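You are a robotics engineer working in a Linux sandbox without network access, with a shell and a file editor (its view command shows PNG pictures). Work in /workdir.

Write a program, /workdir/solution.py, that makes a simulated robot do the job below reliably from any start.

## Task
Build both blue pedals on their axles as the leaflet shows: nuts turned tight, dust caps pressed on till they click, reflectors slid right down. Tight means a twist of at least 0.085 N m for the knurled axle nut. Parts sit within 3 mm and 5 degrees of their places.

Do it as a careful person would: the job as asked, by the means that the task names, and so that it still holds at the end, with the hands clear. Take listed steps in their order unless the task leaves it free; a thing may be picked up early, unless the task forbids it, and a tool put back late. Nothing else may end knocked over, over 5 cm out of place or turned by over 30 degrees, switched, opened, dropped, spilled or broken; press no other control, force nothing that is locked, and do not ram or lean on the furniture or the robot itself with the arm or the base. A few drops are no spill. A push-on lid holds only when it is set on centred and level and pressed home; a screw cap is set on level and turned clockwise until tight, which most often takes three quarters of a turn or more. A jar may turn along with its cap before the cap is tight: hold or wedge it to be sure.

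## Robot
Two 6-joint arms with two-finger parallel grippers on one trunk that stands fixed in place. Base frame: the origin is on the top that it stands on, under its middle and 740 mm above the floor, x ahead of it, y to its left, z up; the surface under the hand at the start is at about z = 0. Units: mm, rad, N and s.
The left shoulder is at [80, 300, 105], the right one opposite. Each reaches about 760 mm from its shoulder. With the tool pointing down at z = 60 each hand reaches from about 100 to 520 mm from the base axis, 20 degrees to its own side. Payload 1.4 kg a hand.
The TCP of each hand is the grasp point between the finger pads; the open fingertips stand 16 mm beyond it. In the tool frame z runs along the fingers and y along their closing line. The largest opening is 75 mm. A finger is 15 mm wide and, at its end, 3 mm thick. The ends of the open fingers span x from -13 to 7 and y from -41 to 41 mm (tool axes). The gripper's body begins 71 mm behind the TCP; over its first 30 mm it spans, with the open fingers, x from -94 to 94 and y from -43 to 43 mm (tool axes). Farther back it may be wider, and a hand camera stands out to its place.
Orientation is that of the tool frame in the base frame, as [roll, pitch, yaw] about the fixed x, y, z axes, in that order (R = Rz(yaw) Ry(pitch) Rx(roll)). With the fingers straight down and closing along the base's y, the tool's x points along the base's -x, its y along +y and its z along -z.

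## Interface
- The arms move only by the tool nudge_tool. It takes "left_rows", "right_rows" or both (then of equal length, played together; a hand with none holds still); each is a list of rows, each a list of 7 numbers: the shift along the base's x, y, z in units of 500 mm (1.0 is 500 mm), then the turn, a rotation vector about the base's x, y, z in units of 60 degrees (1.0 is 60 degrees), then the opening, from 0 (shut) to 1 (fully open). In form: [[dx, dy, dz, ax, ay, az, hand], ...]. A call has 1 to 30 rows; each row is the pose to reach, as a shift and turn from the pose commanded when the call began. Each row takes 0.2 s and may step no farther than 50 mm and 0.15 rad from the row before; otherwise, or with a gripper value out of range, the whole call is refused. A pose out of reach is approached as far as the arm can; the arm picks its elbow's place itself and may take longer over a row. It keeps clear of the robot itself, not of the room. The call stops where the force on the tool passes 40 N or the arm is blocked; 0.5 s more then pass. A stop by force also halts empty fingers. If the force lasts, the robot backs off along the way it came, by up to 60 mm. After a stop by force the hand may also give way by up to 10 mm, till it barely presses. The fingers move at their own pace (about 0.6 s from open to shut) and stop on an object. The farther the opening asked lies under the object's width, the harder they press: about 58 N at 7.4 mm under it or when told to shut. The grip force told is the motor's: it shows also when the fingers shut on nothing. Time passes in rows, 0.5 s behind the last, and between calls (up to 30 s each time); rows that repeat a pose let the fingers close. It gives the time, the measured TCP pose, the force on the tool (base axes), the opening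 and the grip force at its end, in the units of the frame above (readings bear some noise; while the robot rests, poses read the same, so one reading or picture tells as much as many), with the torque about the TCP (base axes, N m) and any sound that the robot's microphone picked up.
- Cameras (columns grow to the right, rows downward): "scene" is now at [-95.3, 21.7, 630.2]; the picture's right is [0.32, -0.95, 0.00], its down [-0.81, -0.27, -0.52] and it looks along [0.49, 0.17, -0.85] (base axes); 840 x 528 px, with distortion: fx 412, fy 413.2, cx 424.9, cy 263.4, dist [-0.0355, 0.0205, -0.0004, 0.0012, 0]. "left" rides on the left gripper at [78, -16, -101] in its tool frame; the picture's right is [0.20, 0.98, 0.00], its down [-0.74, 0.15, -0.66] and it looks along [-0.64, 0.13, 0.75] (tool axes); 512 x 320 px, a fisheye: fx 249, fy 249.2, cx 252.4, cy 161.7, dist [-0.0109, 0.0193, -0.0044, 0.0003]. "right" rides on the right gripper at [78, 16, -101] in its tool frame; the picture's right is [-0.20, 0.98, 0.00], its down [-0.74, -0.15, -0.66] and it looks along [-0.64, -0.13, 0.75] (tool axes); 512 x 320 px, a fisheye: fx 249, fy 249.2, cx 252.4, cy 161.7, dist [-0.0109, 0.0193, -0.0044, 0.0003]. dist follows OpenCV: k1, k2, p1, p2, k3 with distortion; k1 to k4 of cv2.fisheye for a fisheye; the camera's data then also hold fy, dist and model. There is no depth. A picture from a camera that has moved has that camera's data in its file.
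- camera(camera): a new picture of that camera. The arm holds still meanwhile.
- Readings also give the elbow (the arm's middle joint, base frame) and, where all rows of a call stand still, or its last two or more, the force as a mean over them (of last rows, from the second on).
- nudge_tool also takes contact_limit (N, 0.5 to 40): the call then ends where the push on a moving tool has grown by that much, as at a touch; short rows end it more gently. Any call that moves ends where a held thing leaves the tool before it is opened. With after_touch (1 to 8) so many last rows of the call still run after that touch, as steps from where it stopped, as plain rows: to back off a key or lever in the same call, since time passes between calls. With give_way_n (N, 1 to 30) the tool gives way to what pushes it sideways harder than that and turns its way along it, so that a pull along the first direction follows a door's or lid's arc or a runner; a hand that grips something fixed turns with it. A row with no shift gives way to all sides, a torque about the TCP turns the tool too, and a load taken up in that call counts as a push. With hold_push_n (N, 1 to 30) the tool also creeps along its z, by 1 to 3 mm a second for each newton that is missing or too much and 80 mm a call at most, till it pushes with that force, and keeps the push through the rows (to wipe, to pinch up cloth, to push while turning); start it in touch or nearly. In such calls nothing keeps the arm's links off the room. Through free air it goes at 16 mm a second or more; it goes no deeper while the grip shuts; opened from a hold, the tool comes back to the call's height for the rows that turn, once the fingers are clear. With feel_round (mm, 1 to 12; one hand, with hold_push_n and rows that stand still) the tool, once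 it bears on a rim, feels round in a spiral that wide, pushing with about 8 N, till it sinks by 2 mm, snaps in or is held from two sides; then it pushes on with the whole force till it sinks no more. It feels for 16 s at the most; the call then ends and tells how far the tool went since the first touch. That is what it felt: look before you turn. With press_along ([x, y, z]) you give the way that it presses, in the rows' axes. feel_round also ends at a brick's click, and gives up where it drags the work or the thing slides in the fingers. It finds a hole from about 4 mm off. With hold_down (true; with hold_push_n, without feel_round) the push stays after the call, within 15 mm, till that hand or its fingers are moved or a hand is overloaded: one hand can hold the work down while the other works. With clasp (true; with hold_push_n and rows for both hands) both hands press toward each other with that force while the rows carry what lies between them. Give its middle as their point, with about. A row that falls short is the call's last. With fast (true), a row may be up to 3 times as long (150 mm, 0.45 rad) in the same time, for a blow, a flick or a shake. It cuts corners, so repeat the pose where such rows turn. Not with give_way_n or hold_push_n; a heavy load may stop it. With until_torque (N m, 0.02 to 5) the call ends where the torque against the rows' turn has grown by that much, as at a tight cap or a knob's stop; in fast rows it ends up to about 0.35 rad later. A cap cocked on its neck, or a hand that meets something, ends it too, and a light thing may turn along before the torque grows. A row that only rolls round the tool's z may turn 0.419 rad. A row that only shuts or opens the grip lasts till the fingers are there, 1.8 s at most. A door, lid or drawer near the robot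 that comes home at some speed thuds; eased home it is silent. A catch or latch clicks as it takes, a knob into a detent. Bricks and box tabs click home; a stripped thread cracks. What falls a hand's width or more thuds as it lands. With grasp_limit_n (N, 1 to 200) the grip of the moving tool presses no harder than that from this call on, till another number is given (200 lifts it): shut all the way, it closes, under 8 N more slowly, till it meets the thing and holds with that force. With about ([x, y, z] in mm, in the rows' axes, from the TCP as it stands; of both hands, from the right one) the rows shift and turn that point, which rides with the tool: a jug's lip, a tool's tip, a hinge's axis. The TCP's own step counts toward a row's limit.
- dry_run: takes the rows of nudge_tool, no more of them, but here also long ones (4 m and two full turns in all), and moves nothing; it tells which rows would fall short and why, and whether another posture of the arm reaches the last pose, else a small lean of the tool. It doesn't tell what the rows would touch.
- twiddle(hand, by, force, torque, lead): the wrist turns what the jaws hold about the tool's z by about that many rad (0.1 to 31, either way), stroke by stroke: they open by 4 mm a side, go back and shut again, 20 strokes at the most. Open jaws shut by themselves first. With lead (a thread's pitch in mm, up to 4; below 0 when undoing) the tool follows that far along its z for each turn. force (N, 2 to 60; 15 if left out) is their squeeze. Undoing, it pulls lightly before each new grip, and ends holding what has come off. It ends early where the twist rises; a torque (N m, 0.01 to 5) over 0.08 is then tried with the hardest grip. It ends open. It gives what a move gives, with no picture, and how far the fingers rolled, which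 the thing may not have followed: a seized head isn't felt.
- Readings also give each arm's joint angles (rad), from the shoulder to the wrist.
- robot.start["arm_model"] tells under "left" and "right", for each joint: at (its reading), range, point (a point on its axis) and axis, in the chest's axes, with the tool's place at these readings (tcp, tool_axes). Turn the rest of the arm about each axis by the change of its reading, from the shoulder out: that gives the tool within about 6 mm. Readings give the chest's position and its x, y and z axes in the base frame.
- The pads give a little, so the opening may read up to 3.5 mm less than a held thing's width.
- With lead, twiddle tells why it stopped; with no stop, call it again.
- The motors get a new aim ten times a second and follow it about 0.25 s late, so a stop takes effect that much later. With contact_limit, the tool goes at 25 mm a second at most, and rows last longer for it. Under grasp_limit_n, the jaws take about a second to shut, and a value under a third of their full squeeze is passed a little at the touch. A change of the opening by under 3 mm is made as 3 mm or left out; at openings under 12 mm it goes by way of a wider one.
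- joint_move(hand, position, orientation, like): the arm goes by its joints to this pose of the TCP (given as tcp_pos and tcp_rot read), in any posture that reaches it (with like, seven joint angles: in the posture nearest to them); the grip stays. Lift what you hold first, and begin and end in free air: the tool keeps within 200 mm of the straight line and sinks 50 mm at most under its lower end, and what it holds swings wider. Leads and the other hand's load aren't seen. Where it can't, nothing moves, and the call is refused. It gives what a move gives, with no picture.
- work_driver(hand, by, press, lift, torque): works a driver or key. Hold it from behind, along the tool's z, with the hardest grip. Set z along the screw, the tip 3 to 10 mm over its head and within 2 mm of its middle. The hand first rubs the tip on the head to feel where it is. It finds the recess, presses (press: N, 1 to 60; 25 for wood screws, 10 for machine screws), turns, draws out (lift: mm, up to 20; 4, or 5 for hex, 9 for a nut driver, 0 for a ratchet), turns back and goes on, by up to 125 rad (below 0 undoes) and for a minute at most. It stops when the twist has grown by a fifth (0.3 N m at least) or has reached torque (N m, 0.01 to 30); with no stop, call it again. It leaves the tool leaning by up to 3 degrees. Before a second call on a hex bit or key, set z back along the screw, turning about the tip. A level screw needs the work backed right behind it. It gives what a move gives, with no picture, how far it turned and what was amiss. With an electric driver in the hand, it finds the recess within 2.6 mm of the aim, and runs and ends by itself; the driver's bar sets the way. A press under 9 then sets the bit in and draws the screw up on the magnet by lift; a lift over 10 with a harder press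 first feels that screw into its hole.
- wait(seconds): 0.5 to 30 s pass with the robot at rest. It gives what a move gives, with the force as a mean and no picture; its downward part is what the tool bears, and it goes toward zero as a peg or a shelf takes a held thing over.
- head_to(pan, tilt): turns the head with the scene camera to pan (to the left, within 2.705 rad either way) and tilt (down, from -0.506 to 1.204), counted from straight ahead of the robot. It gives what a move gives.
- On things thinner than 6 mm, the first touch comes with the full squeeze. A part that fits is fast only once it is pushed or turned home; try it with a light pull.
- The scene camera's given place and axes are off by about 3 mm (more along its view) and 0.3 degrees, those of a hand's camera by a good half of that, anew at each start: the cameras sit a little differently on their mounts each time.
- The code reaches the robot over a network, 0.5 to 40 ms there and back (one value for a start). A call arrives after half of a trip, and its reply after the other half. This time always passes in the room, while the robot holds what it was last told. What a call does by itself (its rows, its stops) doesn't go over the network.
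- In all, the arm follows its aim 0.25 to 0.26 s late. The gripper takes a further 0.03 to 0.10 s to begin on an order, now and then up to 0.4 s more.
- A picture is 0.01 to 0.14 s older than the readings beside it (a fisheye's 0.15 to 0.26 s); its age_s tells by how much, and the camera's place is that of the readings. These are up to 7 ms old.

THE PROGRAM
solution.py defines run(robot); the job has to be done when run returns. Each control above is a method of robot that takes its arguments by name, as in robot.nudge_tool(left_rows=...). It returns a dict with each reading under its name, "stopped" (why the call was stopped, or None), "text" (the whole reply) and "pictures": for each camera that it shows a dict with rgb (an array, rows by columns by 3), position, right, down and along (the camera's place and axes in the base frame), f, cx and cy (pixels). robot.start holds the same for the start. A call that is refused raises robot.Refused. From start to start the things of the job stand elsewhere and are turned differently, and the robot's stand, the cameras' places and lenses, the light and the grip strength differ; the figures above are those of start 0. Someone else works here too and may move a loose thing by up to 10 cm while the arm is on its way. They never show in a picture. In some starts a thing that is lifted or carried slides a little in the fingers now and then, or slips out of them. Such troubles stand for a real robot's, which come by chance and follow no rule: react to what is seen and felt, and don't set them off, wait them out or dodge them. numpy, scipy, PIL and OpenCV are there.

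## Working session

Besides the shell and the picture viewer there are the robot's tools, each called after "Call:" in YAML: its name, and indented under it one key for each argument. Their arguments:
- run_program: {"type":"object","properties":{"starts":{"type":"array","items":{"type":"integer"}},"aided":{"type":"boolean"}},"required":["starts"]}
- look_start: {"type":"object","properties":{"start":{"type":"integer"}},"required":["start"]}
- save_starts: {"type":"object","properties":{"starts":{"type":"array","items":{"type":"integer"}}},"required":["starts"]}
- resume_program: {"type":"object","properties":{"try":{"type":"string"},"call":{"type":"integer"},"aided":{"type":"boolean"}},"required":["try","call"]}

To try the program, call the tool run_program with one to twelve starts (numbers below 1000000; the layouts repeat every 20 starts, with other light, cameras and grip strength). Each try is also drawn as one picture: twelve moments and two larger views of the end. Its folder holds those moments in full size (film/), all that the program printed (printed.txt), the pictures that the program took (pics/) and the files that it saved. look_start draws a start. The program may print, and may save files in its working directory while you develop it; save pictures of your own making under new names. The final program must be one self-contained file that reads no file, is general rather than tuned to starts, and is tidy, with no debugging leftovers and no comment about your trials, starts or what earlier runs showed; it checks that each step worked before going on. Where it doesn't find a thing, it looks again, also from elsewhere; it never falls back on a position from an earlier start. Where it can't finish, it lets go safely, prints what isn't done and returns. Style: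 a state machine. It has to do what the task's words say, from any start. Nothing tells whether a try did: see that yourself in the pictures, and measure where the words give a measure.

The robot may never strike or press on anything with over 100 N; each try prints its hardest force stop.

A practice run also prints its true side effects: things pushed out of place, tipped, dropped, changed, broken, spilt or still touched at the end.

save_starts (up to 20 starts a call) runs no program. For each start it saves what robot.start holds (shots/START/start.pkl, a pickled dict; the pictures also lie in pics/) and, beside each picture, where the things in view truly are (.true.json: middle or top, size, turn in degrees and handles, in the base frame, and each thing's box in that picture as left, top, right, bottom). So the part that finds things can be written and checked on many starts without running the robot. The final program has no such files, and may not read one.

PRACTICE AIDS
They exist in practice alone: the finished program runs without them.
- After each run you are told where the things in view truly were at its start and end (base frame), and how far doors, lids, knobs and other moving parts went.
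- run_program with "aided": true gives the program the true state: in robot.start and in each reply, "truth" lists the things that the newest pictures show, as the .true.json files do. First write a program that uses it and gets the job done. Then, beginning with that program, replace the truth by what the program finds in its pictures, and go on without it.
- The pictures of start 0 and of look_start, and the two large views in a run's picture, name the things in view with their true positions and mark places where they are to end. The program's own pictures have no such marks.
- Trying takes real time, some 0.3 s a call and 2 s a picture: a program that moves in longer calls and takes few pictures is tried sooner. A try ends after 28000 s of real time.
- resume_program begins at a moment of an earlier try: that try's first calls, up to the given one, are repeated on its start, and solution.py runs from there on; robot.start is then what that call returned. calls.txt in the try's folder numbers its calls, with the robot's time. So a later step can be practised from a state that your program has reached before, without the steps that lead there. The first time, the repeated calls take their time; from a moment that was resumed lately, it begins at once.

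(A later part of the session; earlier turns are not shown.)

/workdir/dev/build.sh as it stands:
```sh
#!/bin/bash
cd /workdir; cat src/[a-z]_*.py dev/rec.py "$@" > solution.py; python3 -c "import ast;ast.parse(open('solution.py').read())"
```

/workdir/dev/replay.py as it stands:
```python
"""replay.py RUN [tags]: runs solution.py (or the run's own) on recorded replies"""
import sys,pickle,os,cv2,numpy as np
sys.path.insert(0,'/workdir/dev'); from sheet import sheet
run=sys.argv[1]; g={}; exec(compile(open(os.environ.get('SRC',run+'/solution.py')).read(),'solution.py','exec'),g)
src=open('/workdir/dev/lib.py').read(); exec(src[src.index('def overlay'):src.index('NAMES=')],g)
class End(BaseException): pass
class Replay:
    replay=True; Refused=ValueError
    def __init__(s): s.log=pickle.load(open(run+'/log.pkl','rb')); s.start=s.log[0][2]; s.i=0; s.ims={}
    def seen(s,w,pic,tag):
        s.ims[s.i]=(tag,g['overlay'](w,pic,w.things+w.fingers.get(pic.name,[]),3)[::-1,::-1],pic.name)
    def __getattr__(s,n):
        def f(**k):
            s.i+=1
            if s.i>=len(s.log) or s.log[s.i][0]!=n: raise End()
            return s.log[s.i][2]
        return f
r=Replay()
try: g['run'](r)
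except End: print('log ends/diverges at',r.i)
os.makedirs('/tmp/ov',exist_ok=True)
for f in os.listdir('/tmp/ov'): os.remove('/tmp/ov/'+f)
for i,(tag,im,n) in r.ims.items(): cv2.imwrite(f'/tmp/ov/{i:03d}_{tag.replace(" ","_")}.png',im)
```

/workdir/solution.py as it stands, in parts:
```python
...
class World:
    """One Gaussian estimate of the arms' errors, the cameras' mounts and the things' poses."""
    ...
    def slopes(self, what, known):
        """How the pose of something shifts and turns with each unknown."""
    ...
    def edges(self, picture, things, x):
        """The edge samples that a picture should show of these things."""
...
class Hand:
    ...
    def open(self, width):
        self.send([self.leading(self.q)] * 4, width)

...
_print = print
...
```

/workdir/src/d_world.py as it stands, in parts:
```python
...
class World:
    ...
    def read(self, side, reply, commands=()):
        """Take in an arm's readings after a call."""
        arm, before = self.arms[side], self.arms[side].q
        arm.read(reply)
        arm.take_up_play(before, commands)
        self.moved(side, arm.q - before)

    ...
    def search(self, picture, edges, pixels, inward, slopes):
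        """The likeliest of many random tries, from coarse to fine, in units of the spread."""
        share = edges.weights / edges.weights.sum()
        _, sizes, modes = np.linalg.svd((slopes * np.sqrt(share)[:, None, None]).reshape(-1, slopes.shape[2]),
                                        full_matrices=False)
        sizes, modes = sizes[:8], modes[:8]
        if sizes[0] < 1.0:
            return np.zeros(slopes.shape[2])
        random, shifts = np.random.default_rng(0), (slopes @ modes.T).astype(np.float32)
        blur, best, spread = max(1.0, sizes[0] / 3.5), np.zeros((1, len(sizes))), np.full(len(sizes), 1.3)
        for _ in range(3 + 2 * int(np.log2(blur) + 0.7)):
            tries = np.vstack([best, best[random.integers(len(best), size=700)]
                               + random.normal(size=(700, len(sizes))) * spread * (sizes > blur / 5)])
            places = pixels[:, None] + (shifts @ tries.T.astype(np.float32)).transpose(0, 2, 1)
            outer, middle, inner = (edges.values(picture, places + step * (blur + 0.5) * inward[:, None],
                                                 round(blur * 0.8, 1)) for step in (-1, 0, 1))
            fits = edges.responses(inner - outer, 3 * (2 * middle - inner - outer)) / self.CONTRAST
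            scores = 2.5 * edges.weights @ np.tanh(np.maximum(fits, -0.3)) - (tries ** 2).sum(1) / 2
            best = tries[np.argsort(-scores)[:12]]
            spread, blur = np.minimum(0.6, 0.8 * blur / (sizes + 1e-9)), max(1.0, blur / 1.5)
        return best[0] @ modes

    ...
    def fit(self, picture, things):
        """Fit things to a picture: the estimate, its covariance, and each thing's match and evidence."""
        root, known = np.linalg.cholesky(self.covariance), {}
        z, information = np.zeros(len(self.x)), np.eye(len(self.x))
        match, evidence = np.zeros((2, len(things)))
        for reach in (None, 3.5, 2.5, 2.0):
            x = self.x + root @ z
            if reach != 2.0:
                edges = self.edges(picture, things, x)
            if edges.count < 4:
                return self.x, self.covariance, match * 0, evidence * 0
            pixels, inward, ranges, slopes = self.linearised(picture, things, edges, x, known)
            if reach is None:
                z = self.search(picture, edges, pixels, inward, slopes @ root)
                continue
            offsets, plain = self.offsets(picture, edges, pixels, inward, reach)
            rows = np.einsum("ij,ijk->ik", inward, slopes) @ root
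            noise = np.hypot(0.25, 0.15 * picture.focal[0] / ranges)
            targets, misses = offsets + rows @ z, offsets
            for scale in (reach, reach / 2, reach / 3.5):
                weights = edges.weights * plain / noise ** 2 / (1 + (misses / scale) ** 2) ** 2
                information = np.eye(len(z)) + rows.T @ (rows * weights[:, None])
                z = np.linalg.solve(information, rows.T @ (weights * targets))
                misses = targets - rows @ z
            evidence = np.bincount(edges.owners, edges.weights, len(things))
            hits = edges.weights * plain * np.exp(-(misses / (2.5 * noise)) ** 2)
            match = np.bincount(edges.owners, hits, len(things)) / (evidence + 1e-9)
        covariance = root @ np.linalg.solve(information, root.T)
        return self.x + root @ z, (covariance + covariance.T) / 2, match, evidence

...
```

```bash
cd /workdir; export OMP_NUM_THREADS=1 OPENBLAS_NUM_THREADS=1; cp solution.py /tmp/s.py; cat >> /tmp/s.py <<'E'
_s=World.search
def srch(w,picture,edges,pixels,inward,slopes):
    try: return _s(w,picture,edges,pixels,inward,slopes)
    except Exception:
        _print('finite',np.isfinite(slopes).all(),np.isfinite(edges.weights).all(),slopes.shape,np.abs(slopes).max(), np.isfinite(w.covariance).all()); raise
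World.search=srch
E
SRC=/tmp/s.py timeout 300 python3 dev/replay.py runs/017_start1 2>&1 | tail -32 | grep -E "finite|Error|diverge"; head -12 runs/017_start0/calls.txt; ls runs/017_start0 runs/017_start0/pics | head -30; du -sh runs/017_start0
```

```text
finite True True (746, 2, 174) 0.3352928989608525 True
#145    XX LinAlgError('SVD did not converge')
log ends/diverges at 146
1 0.9 s joint_move
2 3.5 s nudge_tool
3 4.4 s joint_move
4 6.9 s nudge_tool
5 8.2 s head_to
6 9.2 s wait
7 9.2 s camera
8 16.4 s nudge_tool
9 16.4 s camera
10 20.9 s nudge_tool
11 20.9 s camera
12 26.0 s nudge_tool
runs/017_start0:
calls.txt
film
film.png
log.pkl
notes.txt
pics
printed.txt
solution.py

runs/017_start0/pics:
000_left.json
000_left.png
000_right.json
000_right.png
000_scene.json
000_scene.png
008_scene.json
008_scene.png
011_left.json
011_left.png
013_left.json
013_left.png
016_left.json
016_left.png
020_right.json
020_right.png
023_right.json
023_right.png
026_right.json
41M	runs/017_start0
```

```bash
cd /workdir; export OMP_NUM_THREADS=1 OPENBLAS_NUM_THREADS=1; python3 - <<'E'
s=open('/workdir/src/d_world.py').read()
a=s.index("        share = edges.weights / edges.weights.sum()")
b=s.index("        if sizes[0] < 1.0:")
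s=s[:a]+"""        share = edges.weights / edges.weights.sum()
        rows = (slopes * np.sqrt(share)[:, None, None]).reshape(-1, slopes.shape[2])
        squares, modes = np.linalg.eigh(rows.T @ rows)
        sizes, modes = np.sqrt(np.abs(squares[:-9:-1])), modes.T[:-9:-1]
"""+s[b:]
s=s.replace("""        root, known = np.linalg.cholesky(self.covariance), {}
        z, information = np.zeros(len(self.x)), np.eye(len(self.x))
""","""        z, information, known = np.zeros(len(self.x)), np.eye(len(self.x)), {}
        spread = np.sqrt(self.covariance.diagonal())[:, None]
        root = spread * np.linalg.cholesky(self.covariance / spread / spread.T + 1e-8 * information)
""")
open('/workdir/src/d_world.py','w').write(s)
E
dev/build.sh; SRC=solution.py timeout 300 python3 dev/replay.py runs/017_start1 2>&1 | tail -8 | cut -c1-170
```

```text
#134    seek body 0.75 at [ 429.  -107.3   15.1] moved [-0. -0. -0.] [-0.  0.  0.] true-est [ 3.1  2.7 -1.1] tilt 1 est 1.5
#134 == bring 
#136    seek body 0.60 at [380.2 -14.2 137.7] moved [-0.1  0.9 -2.3] [ 0.5  0.2 -1.8] true-est [ 2.3  2.9 -0.7] tilt 1 est 0.8
#136 == align 
#142    seek body 0.62 at [383.6 -12.6 131.6] moved [ 0.1 -0.1 -0. ] [-0.1 -0.  -0.3] true-est [2.5 2.5 0.4] tilt 1 est 0.2
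#145    seek body 0.63 at [383.  -12.6 131. ] moved [ 0.  -0.1  0. ] [-0.1 -0.  -0.1] true-est [ 1.9  2.5 -0. ] tilt 0 est 0.2
#145 == insert 
log ends/diverges at 146
```

Call:
run_program:
  starts: [0,1,2,3]
  aided: true

```text
start 0: the program ran to its end; ended at 3007 s after 1252 calls; force stops 0; side effects: pd reflector is still touched; picture: runs/018_start0/film.png
truly, at the start (base frame, mm): large red bearing middle [256.0, 127.0, 17.0], turned -90.0 degrees; pedal body middle [165.0, 217.0, 39.0], turned 153.0 degrees; small green bearing middle [256.0, 182.0, 17.0], turned -90.0 degrees; pedal reflector middle [255.0, 71.0, 37.0], turned -90.0 degrees; pedal reflector middle [255.0, 35.0, 37.0], turned -90.0 degrees; large red bearing middle [254.0, -93.0, 17.0], turned -90.0 degrees; pedal body middle [258.0, -205.0, 39.0], turned 177.0 degrees; small green bearing middle [253.0, -148.0, 17.0], turned -90.0 degrees; pedal reflector middle [255.0, -1.0, 37.0], turned -90.0 degrees; pedal reflector middle [254.0, -37.0, 37.0], turned -90.0 degrees; knurled axle nut middle [448.0, 201.0, 6.0], turned 96.0 degrees; pedal dust cap middle [286.0, 262.0, 11.0], turned 53.0 degrees; knurled axle nut middle [427.0, -150.0, 6.0], turned 131.0 degrees; pedal dust cap middle [476.0, -131.0, 11.0], turned 128.0 degrees; arbor spacer middle [425.0, -300.0, 6.0], turned -90.0 degrees; arbor spacer middle [315.0, -400.0, 77.0], turned -90.0 degrees
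truly, at the end (base frame, mm): pedal body middle [385.0, -10.0, 76.0], turned 89.0 degrees; pedal reflector middle [255.0, 71.0, 37.0], turned -90.0 degrees; pedal reflector middle [384.0, 168.0, 81.0], turned -88.0 degrees; pedal body middle [385.0, 130.0, 76.0], turned -88.0 degrees; pedal reflector middle [304.0, 383.0, 178.0], turned -70.0 degrees; pedal reflector middle [254.0, -37.0, 37.0], turned -90.0 degrees; pedal dust cap middle [385.0, 130.0, 126.0], turned 41.0 degrees; pedal dust cap middle [385.0, -10.0, 126.0], turned 143.0 degrees; arbor spacer middle [315.0, -400.0, 77.0], turned -90.0 degrees; steel wire wheel middle [315.0, -400.0, 65.0], turned -90.0 degrees; folded grey shorts middle [356.0, 510.0, 24.0], turned -89.0 degrees; stripping disc middle [425.0, -380.0, 7.0], turned -90.0 degrees; brass wheel middle [275.0, -280.0, 6.0], turned -90.0 degrees; arbor flange middle [425.0, -460.0, 5.0], turned -90.0 degrees; folded grey shorts middle [362.0, 516.0, 8.0], turned -91.0 degrees; arbor spacer middle [425.0, -300.0, 6.0], turned -90.0 degrees
insert: the reflector catches at a height of 94 mm
insert: the reflector catches at a height of 99 mm
insert: the reflector catches at a height of 97 mm
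insert: the reflector catches at a height of 95 mm
insert: the reflector catches at a height of 91 mm
insert: the reflector catches at a height of 92 mm
insert: the reflector catches at a height of 91 mm
insert: the reflector catches at a height of 91 mm
insert: the reflector catches at a height of 92 mm
insert: the reflector catches at a height of 91 mm
insert: the reflector catches at a height of 91 mm
insert: the reflector catches at a height of 92 mm
insert: the reflector catches at a height of 92 mm
insert: the reflector catches at a height of 91 mm
insert: the reflector catches at a height of 91 mm
insert: the reflector catches at a height of 91 mm
insert: the reflector catches at a height of 92 mm
insert: the reflector catches at a height of 92 mm
insert: the reflector catches at a height of 92 mm
insert: the reflector catches at a height of 92 mm
insert: the reflector catches at a height of 92 mm
insert: the reflector catches at a height of 92 mm
insert: the reflector catches at a height of 92 mm
insert: the reflector catches at a height of 92 mm
insert: the reflector catches at a height of 92 mm
insert: the reflector catches at a height of 92 mm
insert: the reflector catches at a height of 93 mm
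insert: the reflector catches at a height of 92 mm
insert: the reflector catches at a height of 93 mm
insert: the reflector catches at a height of 92 mm
Not done: reflector
real 3192 s, cpu 95 s

start 1: the program ran to its end; ended at 2534 s after 1143 calls; force stops 0; side effects: none; picture: runs/018_start1/film.png
truly, at the start (base frame, mm): large red bearing middle [271.0, 241.0, 17.0], turned -84.0 degrees; pedal body middle [163.0, 111.0, 39.0], turned 89.0 degrees; small green bearing middle [265.0, 296.0, 17.0], turned -84.0 degrees; pedal reflector middle [277.0, 185.0, 37.0], turned -84.0 degrees; pedal reflector middle [280.0, 150.0, 37.0], turned -84.0 degrees; large red bearing middle [294.0, 22.0, 17.0], turned -84.0 degrees; pedal body middle [438.0, -101.0, 39.0], turned -144.0 degrees; small green bearing middle [300.0, -32.0, 17.0], turned -84.0 degrees; pedal reflector middle [284.0, 114.0, 37.0], turned -84.0 degrees; pedal reflector middle [288.0, 78.0, 37.0], turned -84.0 degrees; knurled axle nut middle [451.0, 222.0, 6.0], turned -172.0 degrees; pedal dust cap middle [542.0, 293.0, 11.0], turned 55.0 degrees; knurled axle nut middle [312.0, -100.0, 6.0], turned 65.0 degrees; pedal dust cap middle [255.0, -91.0, 11.0], turned 18.0 degrees; arbor spacer middle [425.0, -300.0, 6.0], turned -90.0 degrees; arbor spacer middle [315.0, -400.0, 77.0], turned -90.0 degrees
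truly, at the end (base frame, mm): pedal body middle [385.0, 130.0, 76.0], turned 91.0 degrees; small green bearing middle [385.0, 130.0, 116.0], turned -119.0 degrees; pedal reflector middle [276.0, 186.0, 37.0], turned -84.0 degrees; pedal reflector middle [280.0, 150.0, 37.0], turned -84.0 degrees; pedal body middle [385.0, -10.0, 76.0], turned -92.0 degrees; small green bearing middle [385.0, -10.0, 117.0], turned -86.0 degrees; pedal reflector middle [284.0, 114.0, 37.0], turned -84.0 degrees; pedal reflector middle [288.0, 78.0, 37.0], turned -84.0 degrees; knurled axle nut middle [385.0, 130.0, 131.0], turned 150.0 degrees; pedal dust cap middle [542.0, 293.0, 11.0], turned 55.0 degrees; knurled axle nut middle [384.0, 166.0, 106.0], turned -145.0 degrees; pedal dust cap middle [255.0, -91.0, 11.0], turned 18.0 degrees; arbor spacer middle [315.0, -400.0, 77.0], turned -90.0 degrees; steel wire wheel middle [315.0, -400.0, 65.0], turned -90.0 degrees; folded grey shorts middle [356.0, 510.0, 24.0], turned -89.0 degrees; stripping disc middle [425.0, -380.0, 7.0], turned -90.0 degrees
grasp: the fingers met something
grasp: the fingers met something
grasp: the fingers met something
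grasp: the fingers met something
press_home: the nut is not down
press_home: the nut is not down
press_home: the nut is not down
press_home: the nut is not down
insert: the nut catches at a height of 130 mm
align: stopped in row 5 (left hand): the held thing left the tool; the commanded pose is now the measured one
approach: the nut is not where it was
search: can't find the nut
search: can't find the nut
approach: the nut is not where it was
grasp: the fingers met something
search: can't find the nut
grasp: the fingers met something
search: can't find the nut
search: can't find the nut
search: can't find the nut
approach: the nut is not where it was
insert: the nut catches at a height of 132 mm
press_home: the nut is not down
press_home: the nut is not down
press_home: the nut is not down
check: the nut is not where it was
press_home: the nut is not down
check: the nut is not where it was
approach: the nut is not where it was
approach: the nut is not where it was
Not done: nut, cap, reflector
real 3356 s, cpu 181 s

start 2: the program ran to its end; ended at 753 s after 358 calls; force stops 0; side effects: none; picture: runs/018_start2/film.png
truly, at the start (base frame, mm): large red bearing middle [220.0, 19.0, 17.0], turned -89.0 degrees; pedal body middle [402.0, 55.0, 39.0], turned -89.0 degrees; small green bearing middle [219.0, 74.0, 17.0], turned -89.0 degrees; pedal reflector middle [220.0, -37.0, 37.0], turned -89.0 degrees; pedal reflector middle [221.0, -73.0, 37.0], turned -89.0 degrees; large red bearing middle [222.0, -201.0, 17.0], turned -89.0 degrees; pedal body middle [275.0, -112.0, 39.0], turned -89.0 degrees; small green bearing middle [222.0, -256.0, 17.0], turned -89.0 degrees; pedal reflector middle [221.0, -109.0, 37.0], turned -89.0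 degrees; pedal reflector middle [221.0, -145.0, 37.0], turned -89.0 degrees; knurled axle nut middle [401.0, 133.0, 6.0], turned -113.0 degrees; pedal dust cap middle [218.0, 201.0, 11.0], turned -8.0 degrees; knurled axle nut middle [402.0, -73.0, 6.0], turned 93.0 degrees; pedal dust cap middle [426.0, -179.0, 11.0], turned 125.0 degrees; arbor spacer middle [375.0, -400.0, 6.0], turned -90.0 degrees; folded grey shorts middle [306.0, 410.0, 24.0], turned -89.0 degrees
truly, at the end (base frame, mm): pedal body middle [335.0, 30.0, 76.0], turned -90.0 degrees; small green bearing middle [335.0, 30.0, 117.0], turned -75.0 degrees; pedal reflector middle [220.0, -37.0, 37.0], turned -89.0 degrees; pedal reflector middle [220.0, -73.0, 37.0], turned -89.0 degrees; pedal body middle [335.0, -110.0, 76.0], turned -90.0 degrees; small green bearing middle [222.0, -256.0, 17.0], turned -89.0 degrees; pedal reflector middle [221.0, -109.0, 37.0], turned -89.0 degrees; pedal reflector middle [221.0, -145.0, 37.0], turned -89.0 degrees; knurled axle nut middle [401.0, 133.0, 6.0], turned -113.0 degrees; pedal dust cap middle [218.0, 201.0, 11.0], turned -8.0 degrees; knurled axle nut middle [402.0, -73.0, 6.0], turned 93.0 degrees; pedal dust cap middle [426.0, -179.0, 11.0], turned 125.0 degrees; arbor spacer middle [265.0, -500.0, 77.0], turned -90.0 degrees; steel wire wheel middle [265.0, -500.0, 65.0], turned -90.0 degrees; folded grey shorts middle [306.0, 410.0, 24.0], turned -89.0 degrees; arbor flange middle [265.0, -500.0, 55.0], turned -90.0 degrees
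truly, parts that move: green box lid flap turns from 90 (shut) to 0 (open) degrees: 0 at the start, 0 to 0 on the way, 0 at the end; green box left lid wing turns from 90 (shut) to 0 (open) degrees: 0 at the start, 0 to 0 on the way, 0 at the end
grasp: the fingers met something
approach: the green is not where it was
search: no free way
choose: no hand can take the green
choose: no hand can take the green
choose: no hand can take the green
choose: no hand can take the green
choose: no hand can take the green
choose: no hand can take the green
choose: no hand can take the green
choose: no hand can take the green
choose: no hand can take the green
choose: no hand can take the green
choose: no hand can take the green
choose: no hand can take the green
choose: no hand can take the green
Not done: green, nut, cap, reflector
real 750 s, cpu 142 s

start 3: the program ran to its end; ended at 1316 s after 666 calls; force stops 0; side effects: pd nut is still touched; picture: runs/018_start3/film.png
truly, at the start (base frame, mm): large red bearing middle [238.0, 171.0, 17.0], turned -96.0 degrees; pedal body middle [417.0, 227.0, 39.0], turned 175.0 degrees; small green bearing middle [243.0, 226.0, 17.0], turned -96.0 degrees; pedal reflector middle [232.0, 116.0, 37.0], turned -96.0 degrees; pedal reflector middle [228.0, 80.0, 37.0], turned -96.0 degrees; large red bearing middle [215.0, -48.0, 17.0], turned -96.0 degrees; pedal body middle [394.0, -179.0, 39.0], turned -5.0 degrees; small green bearing middle [209.0, -102.0, 17.0], turned -96.0 degrees; pedal reflector middle [224.0, 44.0, 37.0], turned -96.0 degrees; pedal reflector middle [221.0, 8.0, 37.0], turned -96.0 degrees; knurled axle nut middle [317.0, 46.0, 6.0], turned -163.0 degrees; pedal dust cap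 middle [318.0, 266.0, 11.0], turned 82.0 degrees; knurled axle nut middle [443.0, -134.0, 6.0], turned 12.0 degrees; pedal dust cap middle [278.0, -174.0, 11.0], turned -47.0 degrees; arbor spacer middle [425.0, -300.0, 6.0], turned -90.0 degrees; arbor spacer middle [315.0, -400.0, 77.0], turned -90.0 degrees
truly, at the end (base frame, mm): pedal body middle [385.0, 130.0, 76.0], turned 90.0 degrees; small green bearing middle [385.0, 130.0, 116.0], turned -105.0 degrees; pedal reflector middle [231.0, 116.0, 37.0], turned -96.0 degrees; pedal reflector middle [228.0, 80.0, 37.0], turned -96.0 degrees; pedal body middle [385.0, -10.0, 76.0], turned 91.0 degrees; small green bearing middle [385.0, -10.0, 116.0], turned -74.0 degrees; pedal reflector middle [224.0, 44.0, 37.0], turned -96.0 degrees; pedal reflector middle [220.0, 8.0, 37.0], turned -96.0 degrees; knurled axle nut middle [313.0, 391.0, 200.0], turned -114.0 degrees; pedal dust cap middle [318.0, 266.0, 11.0], turned 82.0 degrees; knurled axle nut middle [443.0, -134.0, 6.0], turned 12.0 degrees; pedal dust cap middle [278.0, -174.0, 11.0], turned -47.0 degrees; arbor spacer middle [315.0, -400.0, 77.0], turned -90.0 degrees; steel wire wheel middle [315.0, -400.0, 65.0], turned -90.0 degrees; arbor flange middle [315.0, -400.0, 55.0], turned -90.0 degrees; folded grey shorts middle [356.0, 510.0, 24.0], turned -89.0 degrees
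grasp: the fingers met something
press_home: the nut is not down
press_home: the nut is not down
press_home: the nut is not down
press_home: the nut is not down
press_home: the nut is not down
press_home: the nut is not down
press_home: the nut is not down
press_home: the nut is not down
press_home: the nut is not down
press_home: the nut is not down
insert: the nut catches at a height of 129 mm
insert: the nut catches at a height of 129 mm
insert: the nut catches at a height of 129 mm
press_home: the nut is not down
insert: the nut catches at a height of 129 mm
insert: the nut catches at a height of 129 mm
insert: the nut catches at a height of 129 mm
insert: the nut catches at a height of 129 mm
insert: the nut catches at a height of 129 mm
press_home: the nut is not down
insert: the nut catches at a height of 129 mm
insert: the nut catches at a height of 129 mm
insert: the nut catches at a height of 129 mm
insert: the nut catches at a height of 129 mm
insert: the nut catches at a height of 129 mm
insert: the nut catches at a height of 129 mm
press_home: the nut is not down
insert: the nut catches at a height of 129 mm
insert: the nut catches at a height of 130 mm
Not done: nut, cap, reflector
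real 1522 s, cpu 63 s
```

```bash
cd /workdir; awk '/approach green/{f=1} f' runs/018_start0/notes.txt | cut -c1-175 | grep -v "== \(grasp\|bring\|align\|release\|check\)" | awk '/== tighten/{t=1} /== approach/{t=0} !(t && /open/)' | head -150
```

```text
#186 == approach green left cost 1.4 lean 12 -120 -120 from [257.1 183.5  13. ]
#188    seek green 0.78 at [257.1 183.5  13. ] moved [ 0.  0. -0.] [-0. -0.  0.] true-est [-1.1 -1.5  0.5] tilt 0 est 0.0
#197    seek green 0.70 at [257.1 183.5  13. ] moved [-0. -0.  0.] [-0. -0.  0.] true-est [-1.1 -1.5  0.5] tilt 0 est 0.0
#198    glide to z 31.1 miss [0.5 0.3 0.4] F [-0.1, 0.7, 2.6] w 33.3
#200    seek green 0.56 at [257.5 184.   12.8] moved [ 0.4 -0.2  0.3] [-0.1 -0.1 -0. ] true-est [-0.5 -1.   0.7] tilt 0 est 0.1
#202    seek green 0.48 at [257.1 184.1  32.4] moved [-0.1  0.   0. ] [-0.1 -0.2  0. ] true-est [-1.1 -1.1  0.1] tilt 0 est 0.1
#204    seek green 0.52 at [385.5 131.5 146.5] moved [-0.  0.  0.] [-0.1 -0.1  0. ] true-est [-0.5 -1.5 -0. ] tilt 0 est 0.7
#213    seek green 0.53 at [385.3 131.4 131.9] moved [-0.  0.  0.] [-0.1 -0.1  0. ] true-est [-0.3 -1.4 -0.4] tilt 1 est 0.1
#213 == insert 
#214    glide to z 139.6 miss [0.1 0.  0.5] F [5.6, -2.6, 3.3] w 17.6
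#215    glide to z 132.6 miss [-0.1  0.2  1.3] F [5.3, -2.3, 3.3] w 17.6
#215    open [0.09, 0.05, -0.01] grip 58.0 17.6
#218    seek green 0.57 at [385.5 131.2 112.5] moved [-0.1 -0.  -0.2] [-0. -0.  0.] true-est [-0.5 -1.2  1. ] tilt 0 est 0.0
#218 == approach green left cost 1.6 lean 18 -150 -135 from [ 253.9 -146.8   13. ]
#220    seek green 0.75 at [ 253.9 -146.8   13. ] moved [0. 0. 0.] [-0. -0. -0.] true-est [-0.9 -1.2  0.5] tilt 0 est 0.0
#223    seek green 0.72 at [ 253.9 -146.8   13. ] moved [-0. -0.  0.] [-0. -0.  0.] true-est [-0.9 -1.2  0.5] tilt 0 est 0.0
#224    glide to z 31.4 miss [-0.1  0.4  0.2] F [-0.2, 0.1, 2.6] w 32.6
#226    seek green 0.69 at [ 254.1 -146.9   13.1] moved [ 0.1 -0.2  0.2] [-0.1 -0.1 -0. ] true-est [-0.1 -1.1  0.4] tilt 0 est 0.1
#228    seek green 0.58 at [ 253.9 -146.7   33. ] moved [-0.  0.  0.] [-0.1 -0.1 -0. ] true-est [ 0.1 -1.3 -0.5] tilt 0 est 0.4
#230    seek green 0.60 at [389.   -7.2 143.5] moved [-0.  0.  0.] [-0. -0. -0.] true-est [-1.  -0.8 -0. ] tilt 0 est 0.4
#237    seek green 0.57 at [385.1  -8.6 132.4] moved [-0.  0.  0.] [-0.1 -0.1 -0. ] true-est [-0.1 -1.4  0.1] tilt 0 est 0.1
#237 == insert 
#238    glide to z 139.5 miss [-0.2  0.3  1.9] F [6.3, -5.0, 3.0] w 17.6
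#239    glide to z 132.5 miss [-0.   0.3  2.3] F [6.3, -5.4, 3.0] w 17.6
#239    open [0.06, 0.07, -0.05] grip 57.9 17.6
#242    seek green 0.59 at [385.7  -8.6 113.2] moved [0.2 0.2 0.5] [-0.  0. -0.] true-est [-0.7 -1.4 -0.7] tilt 5 est 0.0
#242 == approach nut left cost 2.4 lean 12 -15 -120 from [449.  202.6   0. ]
#244    seek nut 0.69 at [449.1 201.8   0. ] moved [ 0.1 -0.8  0. ] [-0. -0.  0.] true-est [-1.1 -0.8  0.5] tilt 0 est 0.0
#246    seek nut 0.65 at [449.1 201.8   0. ] moved [-0.  0.  0.] [-0. -0.  0.] true-est [-1.1 -0.8  0.5] tilt 0 est 0.0
#247    glide to z 19.1 miss [ 1.2 -0.   1.8] F [-0.5, 0.9, 2.7] w 32.6
#248    glide to z 19.1 miss [ 0.9 -0.1  1.5] F [-0.1, 0.6, 1.9] w 32.6
#250    seek nut 0.58 at [449.3 202.1   0.1] moved [0.1 0.  0.2] [-0.1 -0.2 -0. ] true-est [-1.3 -0.1  0.4] tilt 0 est 0.3
#252    seek nut 0.56 at [448.8 202.2  19.1] moved [-0.1  0.1  0. ] [-0.  -0.1 -0. ] true-est [-0.8 -0.2 -0.6] tilt 0 est 0.2
#254    seek nut 0.14 at [383.7 128.8 144. ] moved [0. 0. 0.] [0. 0. 0.] true-est [-0.7 -0.8 -0.5] tilt 1 est 0.4
#260    seek nut 0.15 at [385.9 131.7 132.1] moved [0. 0. 0.] [0. 0. 0.] true-est [-0.9 -0.7 -0.6] tilt 0 est 0.1
#263    seek nut 0.16 at [385.5 131.1 132.5] moved [0. 0. 0.] [0. 0. 0.] true-est [-0.5 -1.1 -1. ] tilt 0 est 0.1
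#263 == insert 
#264    glide to z 146.5 miss [-0.   0.4  0.5] F [5.3, -3.4, 2.4] w 16.6
#264 == press_home 
#265    press 4 [385.3 131.7 124.6] F [-2.1, 0.7, 5.3]
#266    press 8 [385.  131.9 123.3] F [-1.6, 0.9, 12.2]
#269    seek nut 0.32 at [385.4 131.4 126. ] moved [0. 0. 0.] [0. 0. 0.] true-est [-0.4 -1.4 -0.5] tilt 0 est 0.1
#269    open None grip 58.0 16.3
#272    seek nut 0.66 at [385.7 131.3 126.4] moved [0.1 0.2 0.4] [-0. -0. -0.] true-est [-0.7 -1.4 -0.9] tilt 0 est 0.1
#272 == tighten nut left cost 0.0 lean 12 -57 -177 from [385.7 131.3 126.4]
#274    seek nut 0.70 at [385.6 131.4 126.5] moved [-0.1  0.   0.1] [ 0. -0.  0.] true-est [-0.6 -1.4 -1. ] tilt 0 est 0.1
#279    glide to z 145.6 miss [0.8 0.2 2.2] F [5.9, -3.9, 2.5] w 28.5
#289    seek nut 0.73 at [385.6 131.4 126.5] moved [ 0. -0.  0.] [ 0. -0.  0.] true-est [-0.6 -1.4 -1. ] tilt 0 est 0.1
#302    seek nut 0.76 at [385.6 131.4 125.6] moved [-0.  -0.   0.1] [ 0. -0.  0.] true-est [-0.6 -1.4 -1.1] tilt 0 est 0.2
#315    seek nut 0.75 at [385.6 131.4 124.6] moved [ 0. -0.  0.] [ 0. -0.  0.] true-est [-0.6 -1.4 -1.1] tilt 0 est 0.2
#328    seek nut 0.69 at [385.6 131.4 123.6] moved [-0. -0.  0.] [ 0. -0.  0.] true-est [-0.6 -1.3 -1.1] tilt 0 est 0.2
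#341    seek nut 0.74 at [385.6 131.3 122.6] moved [ 0. -0. -0.] [ 0. -0.  0.] true-est [-0.6 -1.3 -1.1] tilt 0 est 0.3
#354    seek nut 0.71 at [385.6 131.3 121.6] moved [-0. -0. -0.] [ 0. -0.  0.] true-est [-0.6 -1.3 -1.1] tilt 0 est 0.3
#367    seek nut 0.67 at [385.6 131.3 120.7] moved [ 0.  -0.  -0.2] [ 0. -0.  0.] true-est [-0.6 -1.3 -1.2] tilt 0 est 0.3
#372 == approach nut right cost 2.6 lean 18 30 -45 from [ 427.9 -149.4   -0. ]
#375    seek nut 0.70 at [ 427.9 -149.4   -0. ] moved [0. 0. 0.] [ 0. -0. -0.] true-est [-0.9 -0.6  0.5] tilt 0 est 0.0
#382    seek nut 0.58 at [ 427.9 -149.4    0. ] moved [0. 0. 0.] [-0. -0. -0.] true-est [-0.9 -0.6  0.5] tilt 0 est 0.0
#383    glide to z 19.4 miss [ 1.2 -0.4  0.9] F [0.5, -0.7, 2.4] w 32.3
#385    seek nut 0.69 at [ 427.8 -150.5    1.2] moved [-0.6 -0.5  1.1] [ 0.8 -1.4  0. ] true-est [ 0.3 -0.4 -0.7] tilt 0 est 1.6
#387    seek nut 0.66 at [ 427.7 -150.6   21.4] moved [-0.1 -0.1  0.1] [ 0.2 -0.2 -0. ] true-est [ 0.5 -0.3 -1.9] tilt 0 est 1.7
#389    seek nut 0.57 at [382.6  -5.2 144.6] moved [ 0.3  0.3 -0.3] [-1.6  1.6  0. ] true-est [ 0.3 -0.9 -1.1] tilt 2 est 1.9
#393    seek nut 0.55 at [386.3  -9.5 132.7] moved [ 0.1  0.1 -0.1] [-0.  0. -0.] true-est [-0.3 -0.5 -1.2] tilt 0 est 0.1
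#396    seek nut 0.56 at [385.3  -8.6 132.1] moved [ 0.1  0.1 -0.1] [ 0.  0. -0.] true-est [-0.3 -0.4 -1.6] tilt 1 est 0.1
#396 == insert 
#397    glide to z 145.5 miss [-0.3 -0.   1.3] F [5.5, 5.3, 3.0] w 16.3
#397 == press_home 
#398    press 4 [385.   -9.1 124.6] F [-3.6, -3.9, 3.8]
#399    press 8 [384.7  -9.3 123.6] F [0.2, -0.3, 12.0]
#402    seek nut 0.58 at [385.3  -9.  126.9] moved [ 0.   0.1 -0.1] [-0.   0.  -0.1] true-est [-0.3 -1.  -1.4] tilt 0 est 0.1
#402    open None grip 58.0 16.3
#405    seek nut 0.72 at [385.5  -8.8 126.6] moved [0.  0.  0.6] [ 0. -0. -0.] true-est [-0.5 -1.2 -1.1] tilt 0 est 0.0
#405 == tighten nut right cost 0.0 lean 24 12 -108 from [385.5  -8.8 126.6]
#407    seek nut 0.73 at [385.5  -8.8 126.6] moved [0. 0. 0.] [ 0. -0.  0.] true-est [-0.5 -1.2 -1.1] tilt 0 est 0.1
#409    glide to z 146.1 miss [ 1.5 -0.2  1.5] F [6.8, 4.7, 2.3] w 28.5
#419    seek nut 0.76 at [385.5  -8.8 126.6] moved [0. 0. 0.] [-0. -0. -0.] true-est [-0.5 -1.2 -1.1] tilt 0 est 0.1
#432    seek nut 0.76 at [385.5  -8.8 125.7] moved [-0.  -0.   0.1] [ 0. -0.  0.] true-est [-0.5 -1.2 -1.2] tilt 0 est 0.1
#445    seek nut 0.78 at [385.5  -8.8 124.6] moved [-0. -0. -0.] [-0. -0. -0.] true-est [-0.5 -1.2 -1.1] tilt 0 est 0.1
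#458    seek nut 0.76 at [385.5  -8.8 123.5] moved [ 0.   0.  -0.1] [ 0. -0. -0.] true-est [-0.5 -1.2 -1. ] tilt 0 est 0.1
#471    seek nut 0.78 at [385.5  -8.8 122.6] moved [0.  0.  0.1] [ 0. -0.  0.] true-est [-0.5 -1.2 -1.1] tilt 0 est 0.1
#484    seek nut 0.76 at [385.5  -8.8 121.6] moved [ 0.   0.  -0.1] [-0. -0. -0.] true-est [-0.5 -1.2 -1.1] tilt 0 est 0.1
#497    seek nut 0.71 at [385.5  -8.8 120.6] moved [ 0.   0.  -0.3] [-0. -0. -0.] true-est [-0.5 -1.2 -1.1] tilt 0 est 0.1
#502 == approach cap left cost 1.2 lean 12 -15 -120 from [286.5 263.7   0. ]
#506    seek cap 0.93 at [286.5 263.7   0. ] moved [-0. -0.  0.] [0. 0. 0.] true-est [-0.5 -1.7  0.5] tilt 0 est 0.0
#509    seek cap 0.90 at [286.5 263.6   0. ] moved [-0. -0.  0.] [-0.  0.  0.] true-est [-0.5 -1.6  0.5] tilt 0 est 0.0
#510    glide to z 23.1 miss [0.6 0.  0.6] F [-0.3, 0.7, 2.2] w 41.6
#512    seek cap 0.70 at [286.7 263.9   0.2] moved [ 0.3 -0.1  0.3] [-0.  -0.1 -0. ] true-est [-0.7 -0.9  0.3] tilt 0 est 0.0
#514    seek cap 0.75 at [285.  264.3  19. ] moved [-0.1  0.   0.1] [-0. -0. -0.] true-est [-0.  -1.3 -0.5] tilt 0 est 0.3
#516    seek cap 0.75 at [384.9 129.7 143.8] moved [-0.  0. -0.] [-0. -0. -0.] true-est [ 0.1 -1.7 -0.3] tilt 0 est 0.3
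#521    seek cap 0.74 at [385.3 131.3 136.3] moved [-0.  0.  0.] [-0. -0. -0.] true-est [-0.3 -1.3  0.2] tilt 0 est 0.3
#521 == insert 
#522    glide to z 147.7 miss [-1.1  0.1  1.8] F [6.0, -2.9, 2.4] w 25.6
#523    glide to z 140.2 miss [-0.3 -0.1  0.4] F [4.0, -2.1, 2.4] w 25.6
#523 == press_home 
#524    press 6 [384.9 131.3 114.5] F [-0.4, -0.7, 8.1]
#525    press 10 [384.6 131.5 113.5] F [-0.3, -0.2, 12.1]
#526    !! snap None
#526    press 14 [384.6 131.5 111.8] F [-0.6, -0.5, 17.7]
#527    press 18 [383.4 132.1 110.1] F [-1.2, -0.5, 22.5]
#529    open [0.06, 0.02, 0.0] grip 58.5 25.6
#532    seek cap 0.61 at [385.5 131.  114.8] moved [-0.2 -0.1 -0.2] [ 0. -0.  0.] true-est [-0.5 -1.   0.7] tilt 0 est 0.0
#532 == approach cap right cost 1.4 lean 18 30 -45 from [ 476.6 -129.5    0. ]
#535    seek cap 0.91 at [ 478.3 -129.4    0. ] moved [1.7 0.1 0. ] [-0. -0. -0.] true-est [-2.3 -1.6  0.5] tilt 0 est 0.0
#539    seek cap 0.96 at [ 476.8 -129.     0. ] moved [-1.3  0.5  0. ] [-0. -0. -0.] true-est [-0.8 -2.   0.5] tilt 0 est 0.0
#540    glide to z 23.4 miss [ 0.7 -0.3  1.3] F [-0.2, 1.4, 3.1] w 41.6
#541    glide to z 23.4 miss [ 1.1 -0.4  0.9] F [3.5, 1.3, 1.0] w 41.6
#543    seek cap 0.75 at [ 477.1 -129.8    0. ] moved [-0.  -0.   0.1] [ 0.  -0.1  0. ] true-est [-0.1 -1.2  0.5] tilt 0 est 0.2
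#545    seek cap 0.77 at [ 477.1 -130.2   20.2] moved [-0.1 -0.   0.1] [ 0.  -0.1  0. ] true-est [-0.1 -0.8 -0.7] tilt 0 est 0.2
#547    seek cap 0.70 at [380.9  -4.8 147.6] moved [-0.1 -0.   0.1] [ 0. -0.  0.] true-est [ 0.1 -1.1 -0.1] tilt 0 est 0.2
#551    seek cap 0.75 at [386.3 -10.5 135.4] moved [-0.1 -0.   0.1] [ 0.1 -0.1  0. ] true-est [ 0.7 -1.4 -0.9] tilt 0 est 0.4
#555    seek cap 0.77 at [385.3  -8.5 135.7] moved [-0. -0.  0.] [ 0.1 -0.1  0. ] true-est [-0.3 -1.5 -1.2] tilt 0 est 0.1
#555 == insert 
#556    glide to z 148.1 miss [-0.   0.   2.6] F [5.9, 5.4, 3.5] w 25.6
#557    glide to z 140.6 miss [ 0.  -0.1  2.3] F [5.5, 5.3, 3.2] w 25.6
#557 == press_home 
#558    press 6 [384.7  -9.6 114.6] F [-3.6, -3.0, 5.8]
#559    !! snap None
#559    press 10 [384.9  -9.5 112.7] F [-0.8, -0.8, 12.1]
#560    press 14 [384.7  -9.6 111.9] F [-0.7, -0.4, 19.4]
#562    open [0.05, -0.01, 0.0] grip 58.1 25.6
#565    seek cap 0.52 at [385.5  -8.9 115.7] moved [ 0.1 -0.1  0.7] [-0. -0. -0.] true-est [-0.5 -1.1 -0.2] tilt 0 est 0.0
#565 == approach reflector left cost 1.8 lean 12 -90 90 from [255.6  36.5   5. ]
#568    seek reflector 0.62 at [255.7  36.5   5. ] moved [ 0. -0.  0.] [ 0. -0. -0.] true-est [-0.7 -1.5 -0. ] tilt 0 est 0.0
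#570    seek reflector 0.43 at [255.7  36.5   5. ] moved [ 0. -0. -0.] [ 0. -0. -0.] true-est [-0.7 -1.5 -0. ] tilt 0 est 0.0
#571    glide to z 77.1 miss [ 0.5 -0.2  0.9] F [-0.3, 0.0, 2.2] w 20.8
#573    seek reflector 0.51 at [255.2  36.6   4.5] moved [-0.1  0.  -0. ] [-0.  -0.  -0.1] true-est [-0.2 -1.5  0.5] tilt 0 est 0.1
#575    seek reflector 0.55 at [255.4  37.4  37.7] moved [ 0.7 -0.   0.1] [-0.  -0.5 -0.4] true-est [-1.1 -1.5  0.3] tilt 0 est 0.5
#577    seek reflector 0.56 at [385.3 169.1 112.9] moved [ 0.2  0.  -0. ] [ 0.  -0.2  0. ] true-est [-1.3 -1.   1.1] tilt 1 est 0.3
#582    seek reflector 0.57 at [385.7 169.1 105.5] moved [ 0. -0. -0.] [-0.  -0.1 -0.1] true-est [-0.7 -1.3  0.5] tilt 1 est 0.3
#588    seek reflector 0.56 at [385.5 168.6 104.7] moved [ 0.  0. -0.] [ 0. -0. -0.] true-est [-0.5 -1.6  0.3] tilt 1 est 0.1
#588 == insert 
#589    glide to z 167.1 miss [-1.4  1.   6.4] F [4.9, -2.6, 5.7] w 5.8
#590    glide to z 159.1 miss [-1.8  0.9 12.1] F [2.5, -0.4, 15.2] w 5.8
#591    glide to z 147.1 miss [ 2.9  0.7 21.3] F [1.5, 0.9, 17.3] w 6.1
#592    glide to z 152.1 miss [ 2.3  0.4 16.3] F [-1.1, 0.9, 10.2] w 6.1
#593    glide to z 144.1 miss [ 2.8  0.2 24.1] F [2.1, -0.9, 19.3] w 6.1
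#594    glide to z 132.1 miss [ 1.4  0.4 34.7] F [0.0, 1.6, 22.7] w 6.1
#594    XX Trouble('the reflector catches at a height of 94 mm')
#594 == recover 
#597    seek reflector 0.44 at [381.  167.5 119.3] moved [-7.7  0.2  1.9] [ 0.1  6.9 -0.6] true-est [-0.4 -0.6 -0.1] tilt 8 est 6.0
#601    seek reflector 0.46 at [384.5 167.8 105.7] moved [-0.4 -0.   0.5] [-0.   0.5  0.1] true-est [-0.8 -0.9  0.3] tilt 2 est 0.6
#603    seek reflector 0.47 at [386.  168.4 105.9] moved [ 0.  -0.   0.2] [-0.  -0.   0.1] true-est [-0.9 -0.5  0.1] tilt 1 est 0.3
#603 == insert 
#604    glide to z 164.7 miss [-1.2  0.8  7.2] F [4.6, -1.2, 6.1] w 6.1
#605    glide to z 156.7 miss [-1.3  0.5 13.3] F [0.5, 0.7, 14.8] w 6.1
#606    glide to z 144.7 miss [-2.6  1.  24.7] F [-1.2, -0.1, 19.2] w 6.1
#606    XX Trouble('the reflector catches at a height of 99 mm')
#606 == recover 
#609    seek reflector 0.55 at [390.  167.1 119.5] moved [-0.  0.  0.] [0.  0.1 0. ] true-est [-1.3 -1.3 -0.5] tilt 1 est 1.3
#612    seek reflector 0.57 at [386.2 168.  106. ] moved [-0.  0.  0.] [-0.   0.   0.1] true-est [-1.1 -1.1  0. ] tilt 1 est 0.1
#612 == insert 
```

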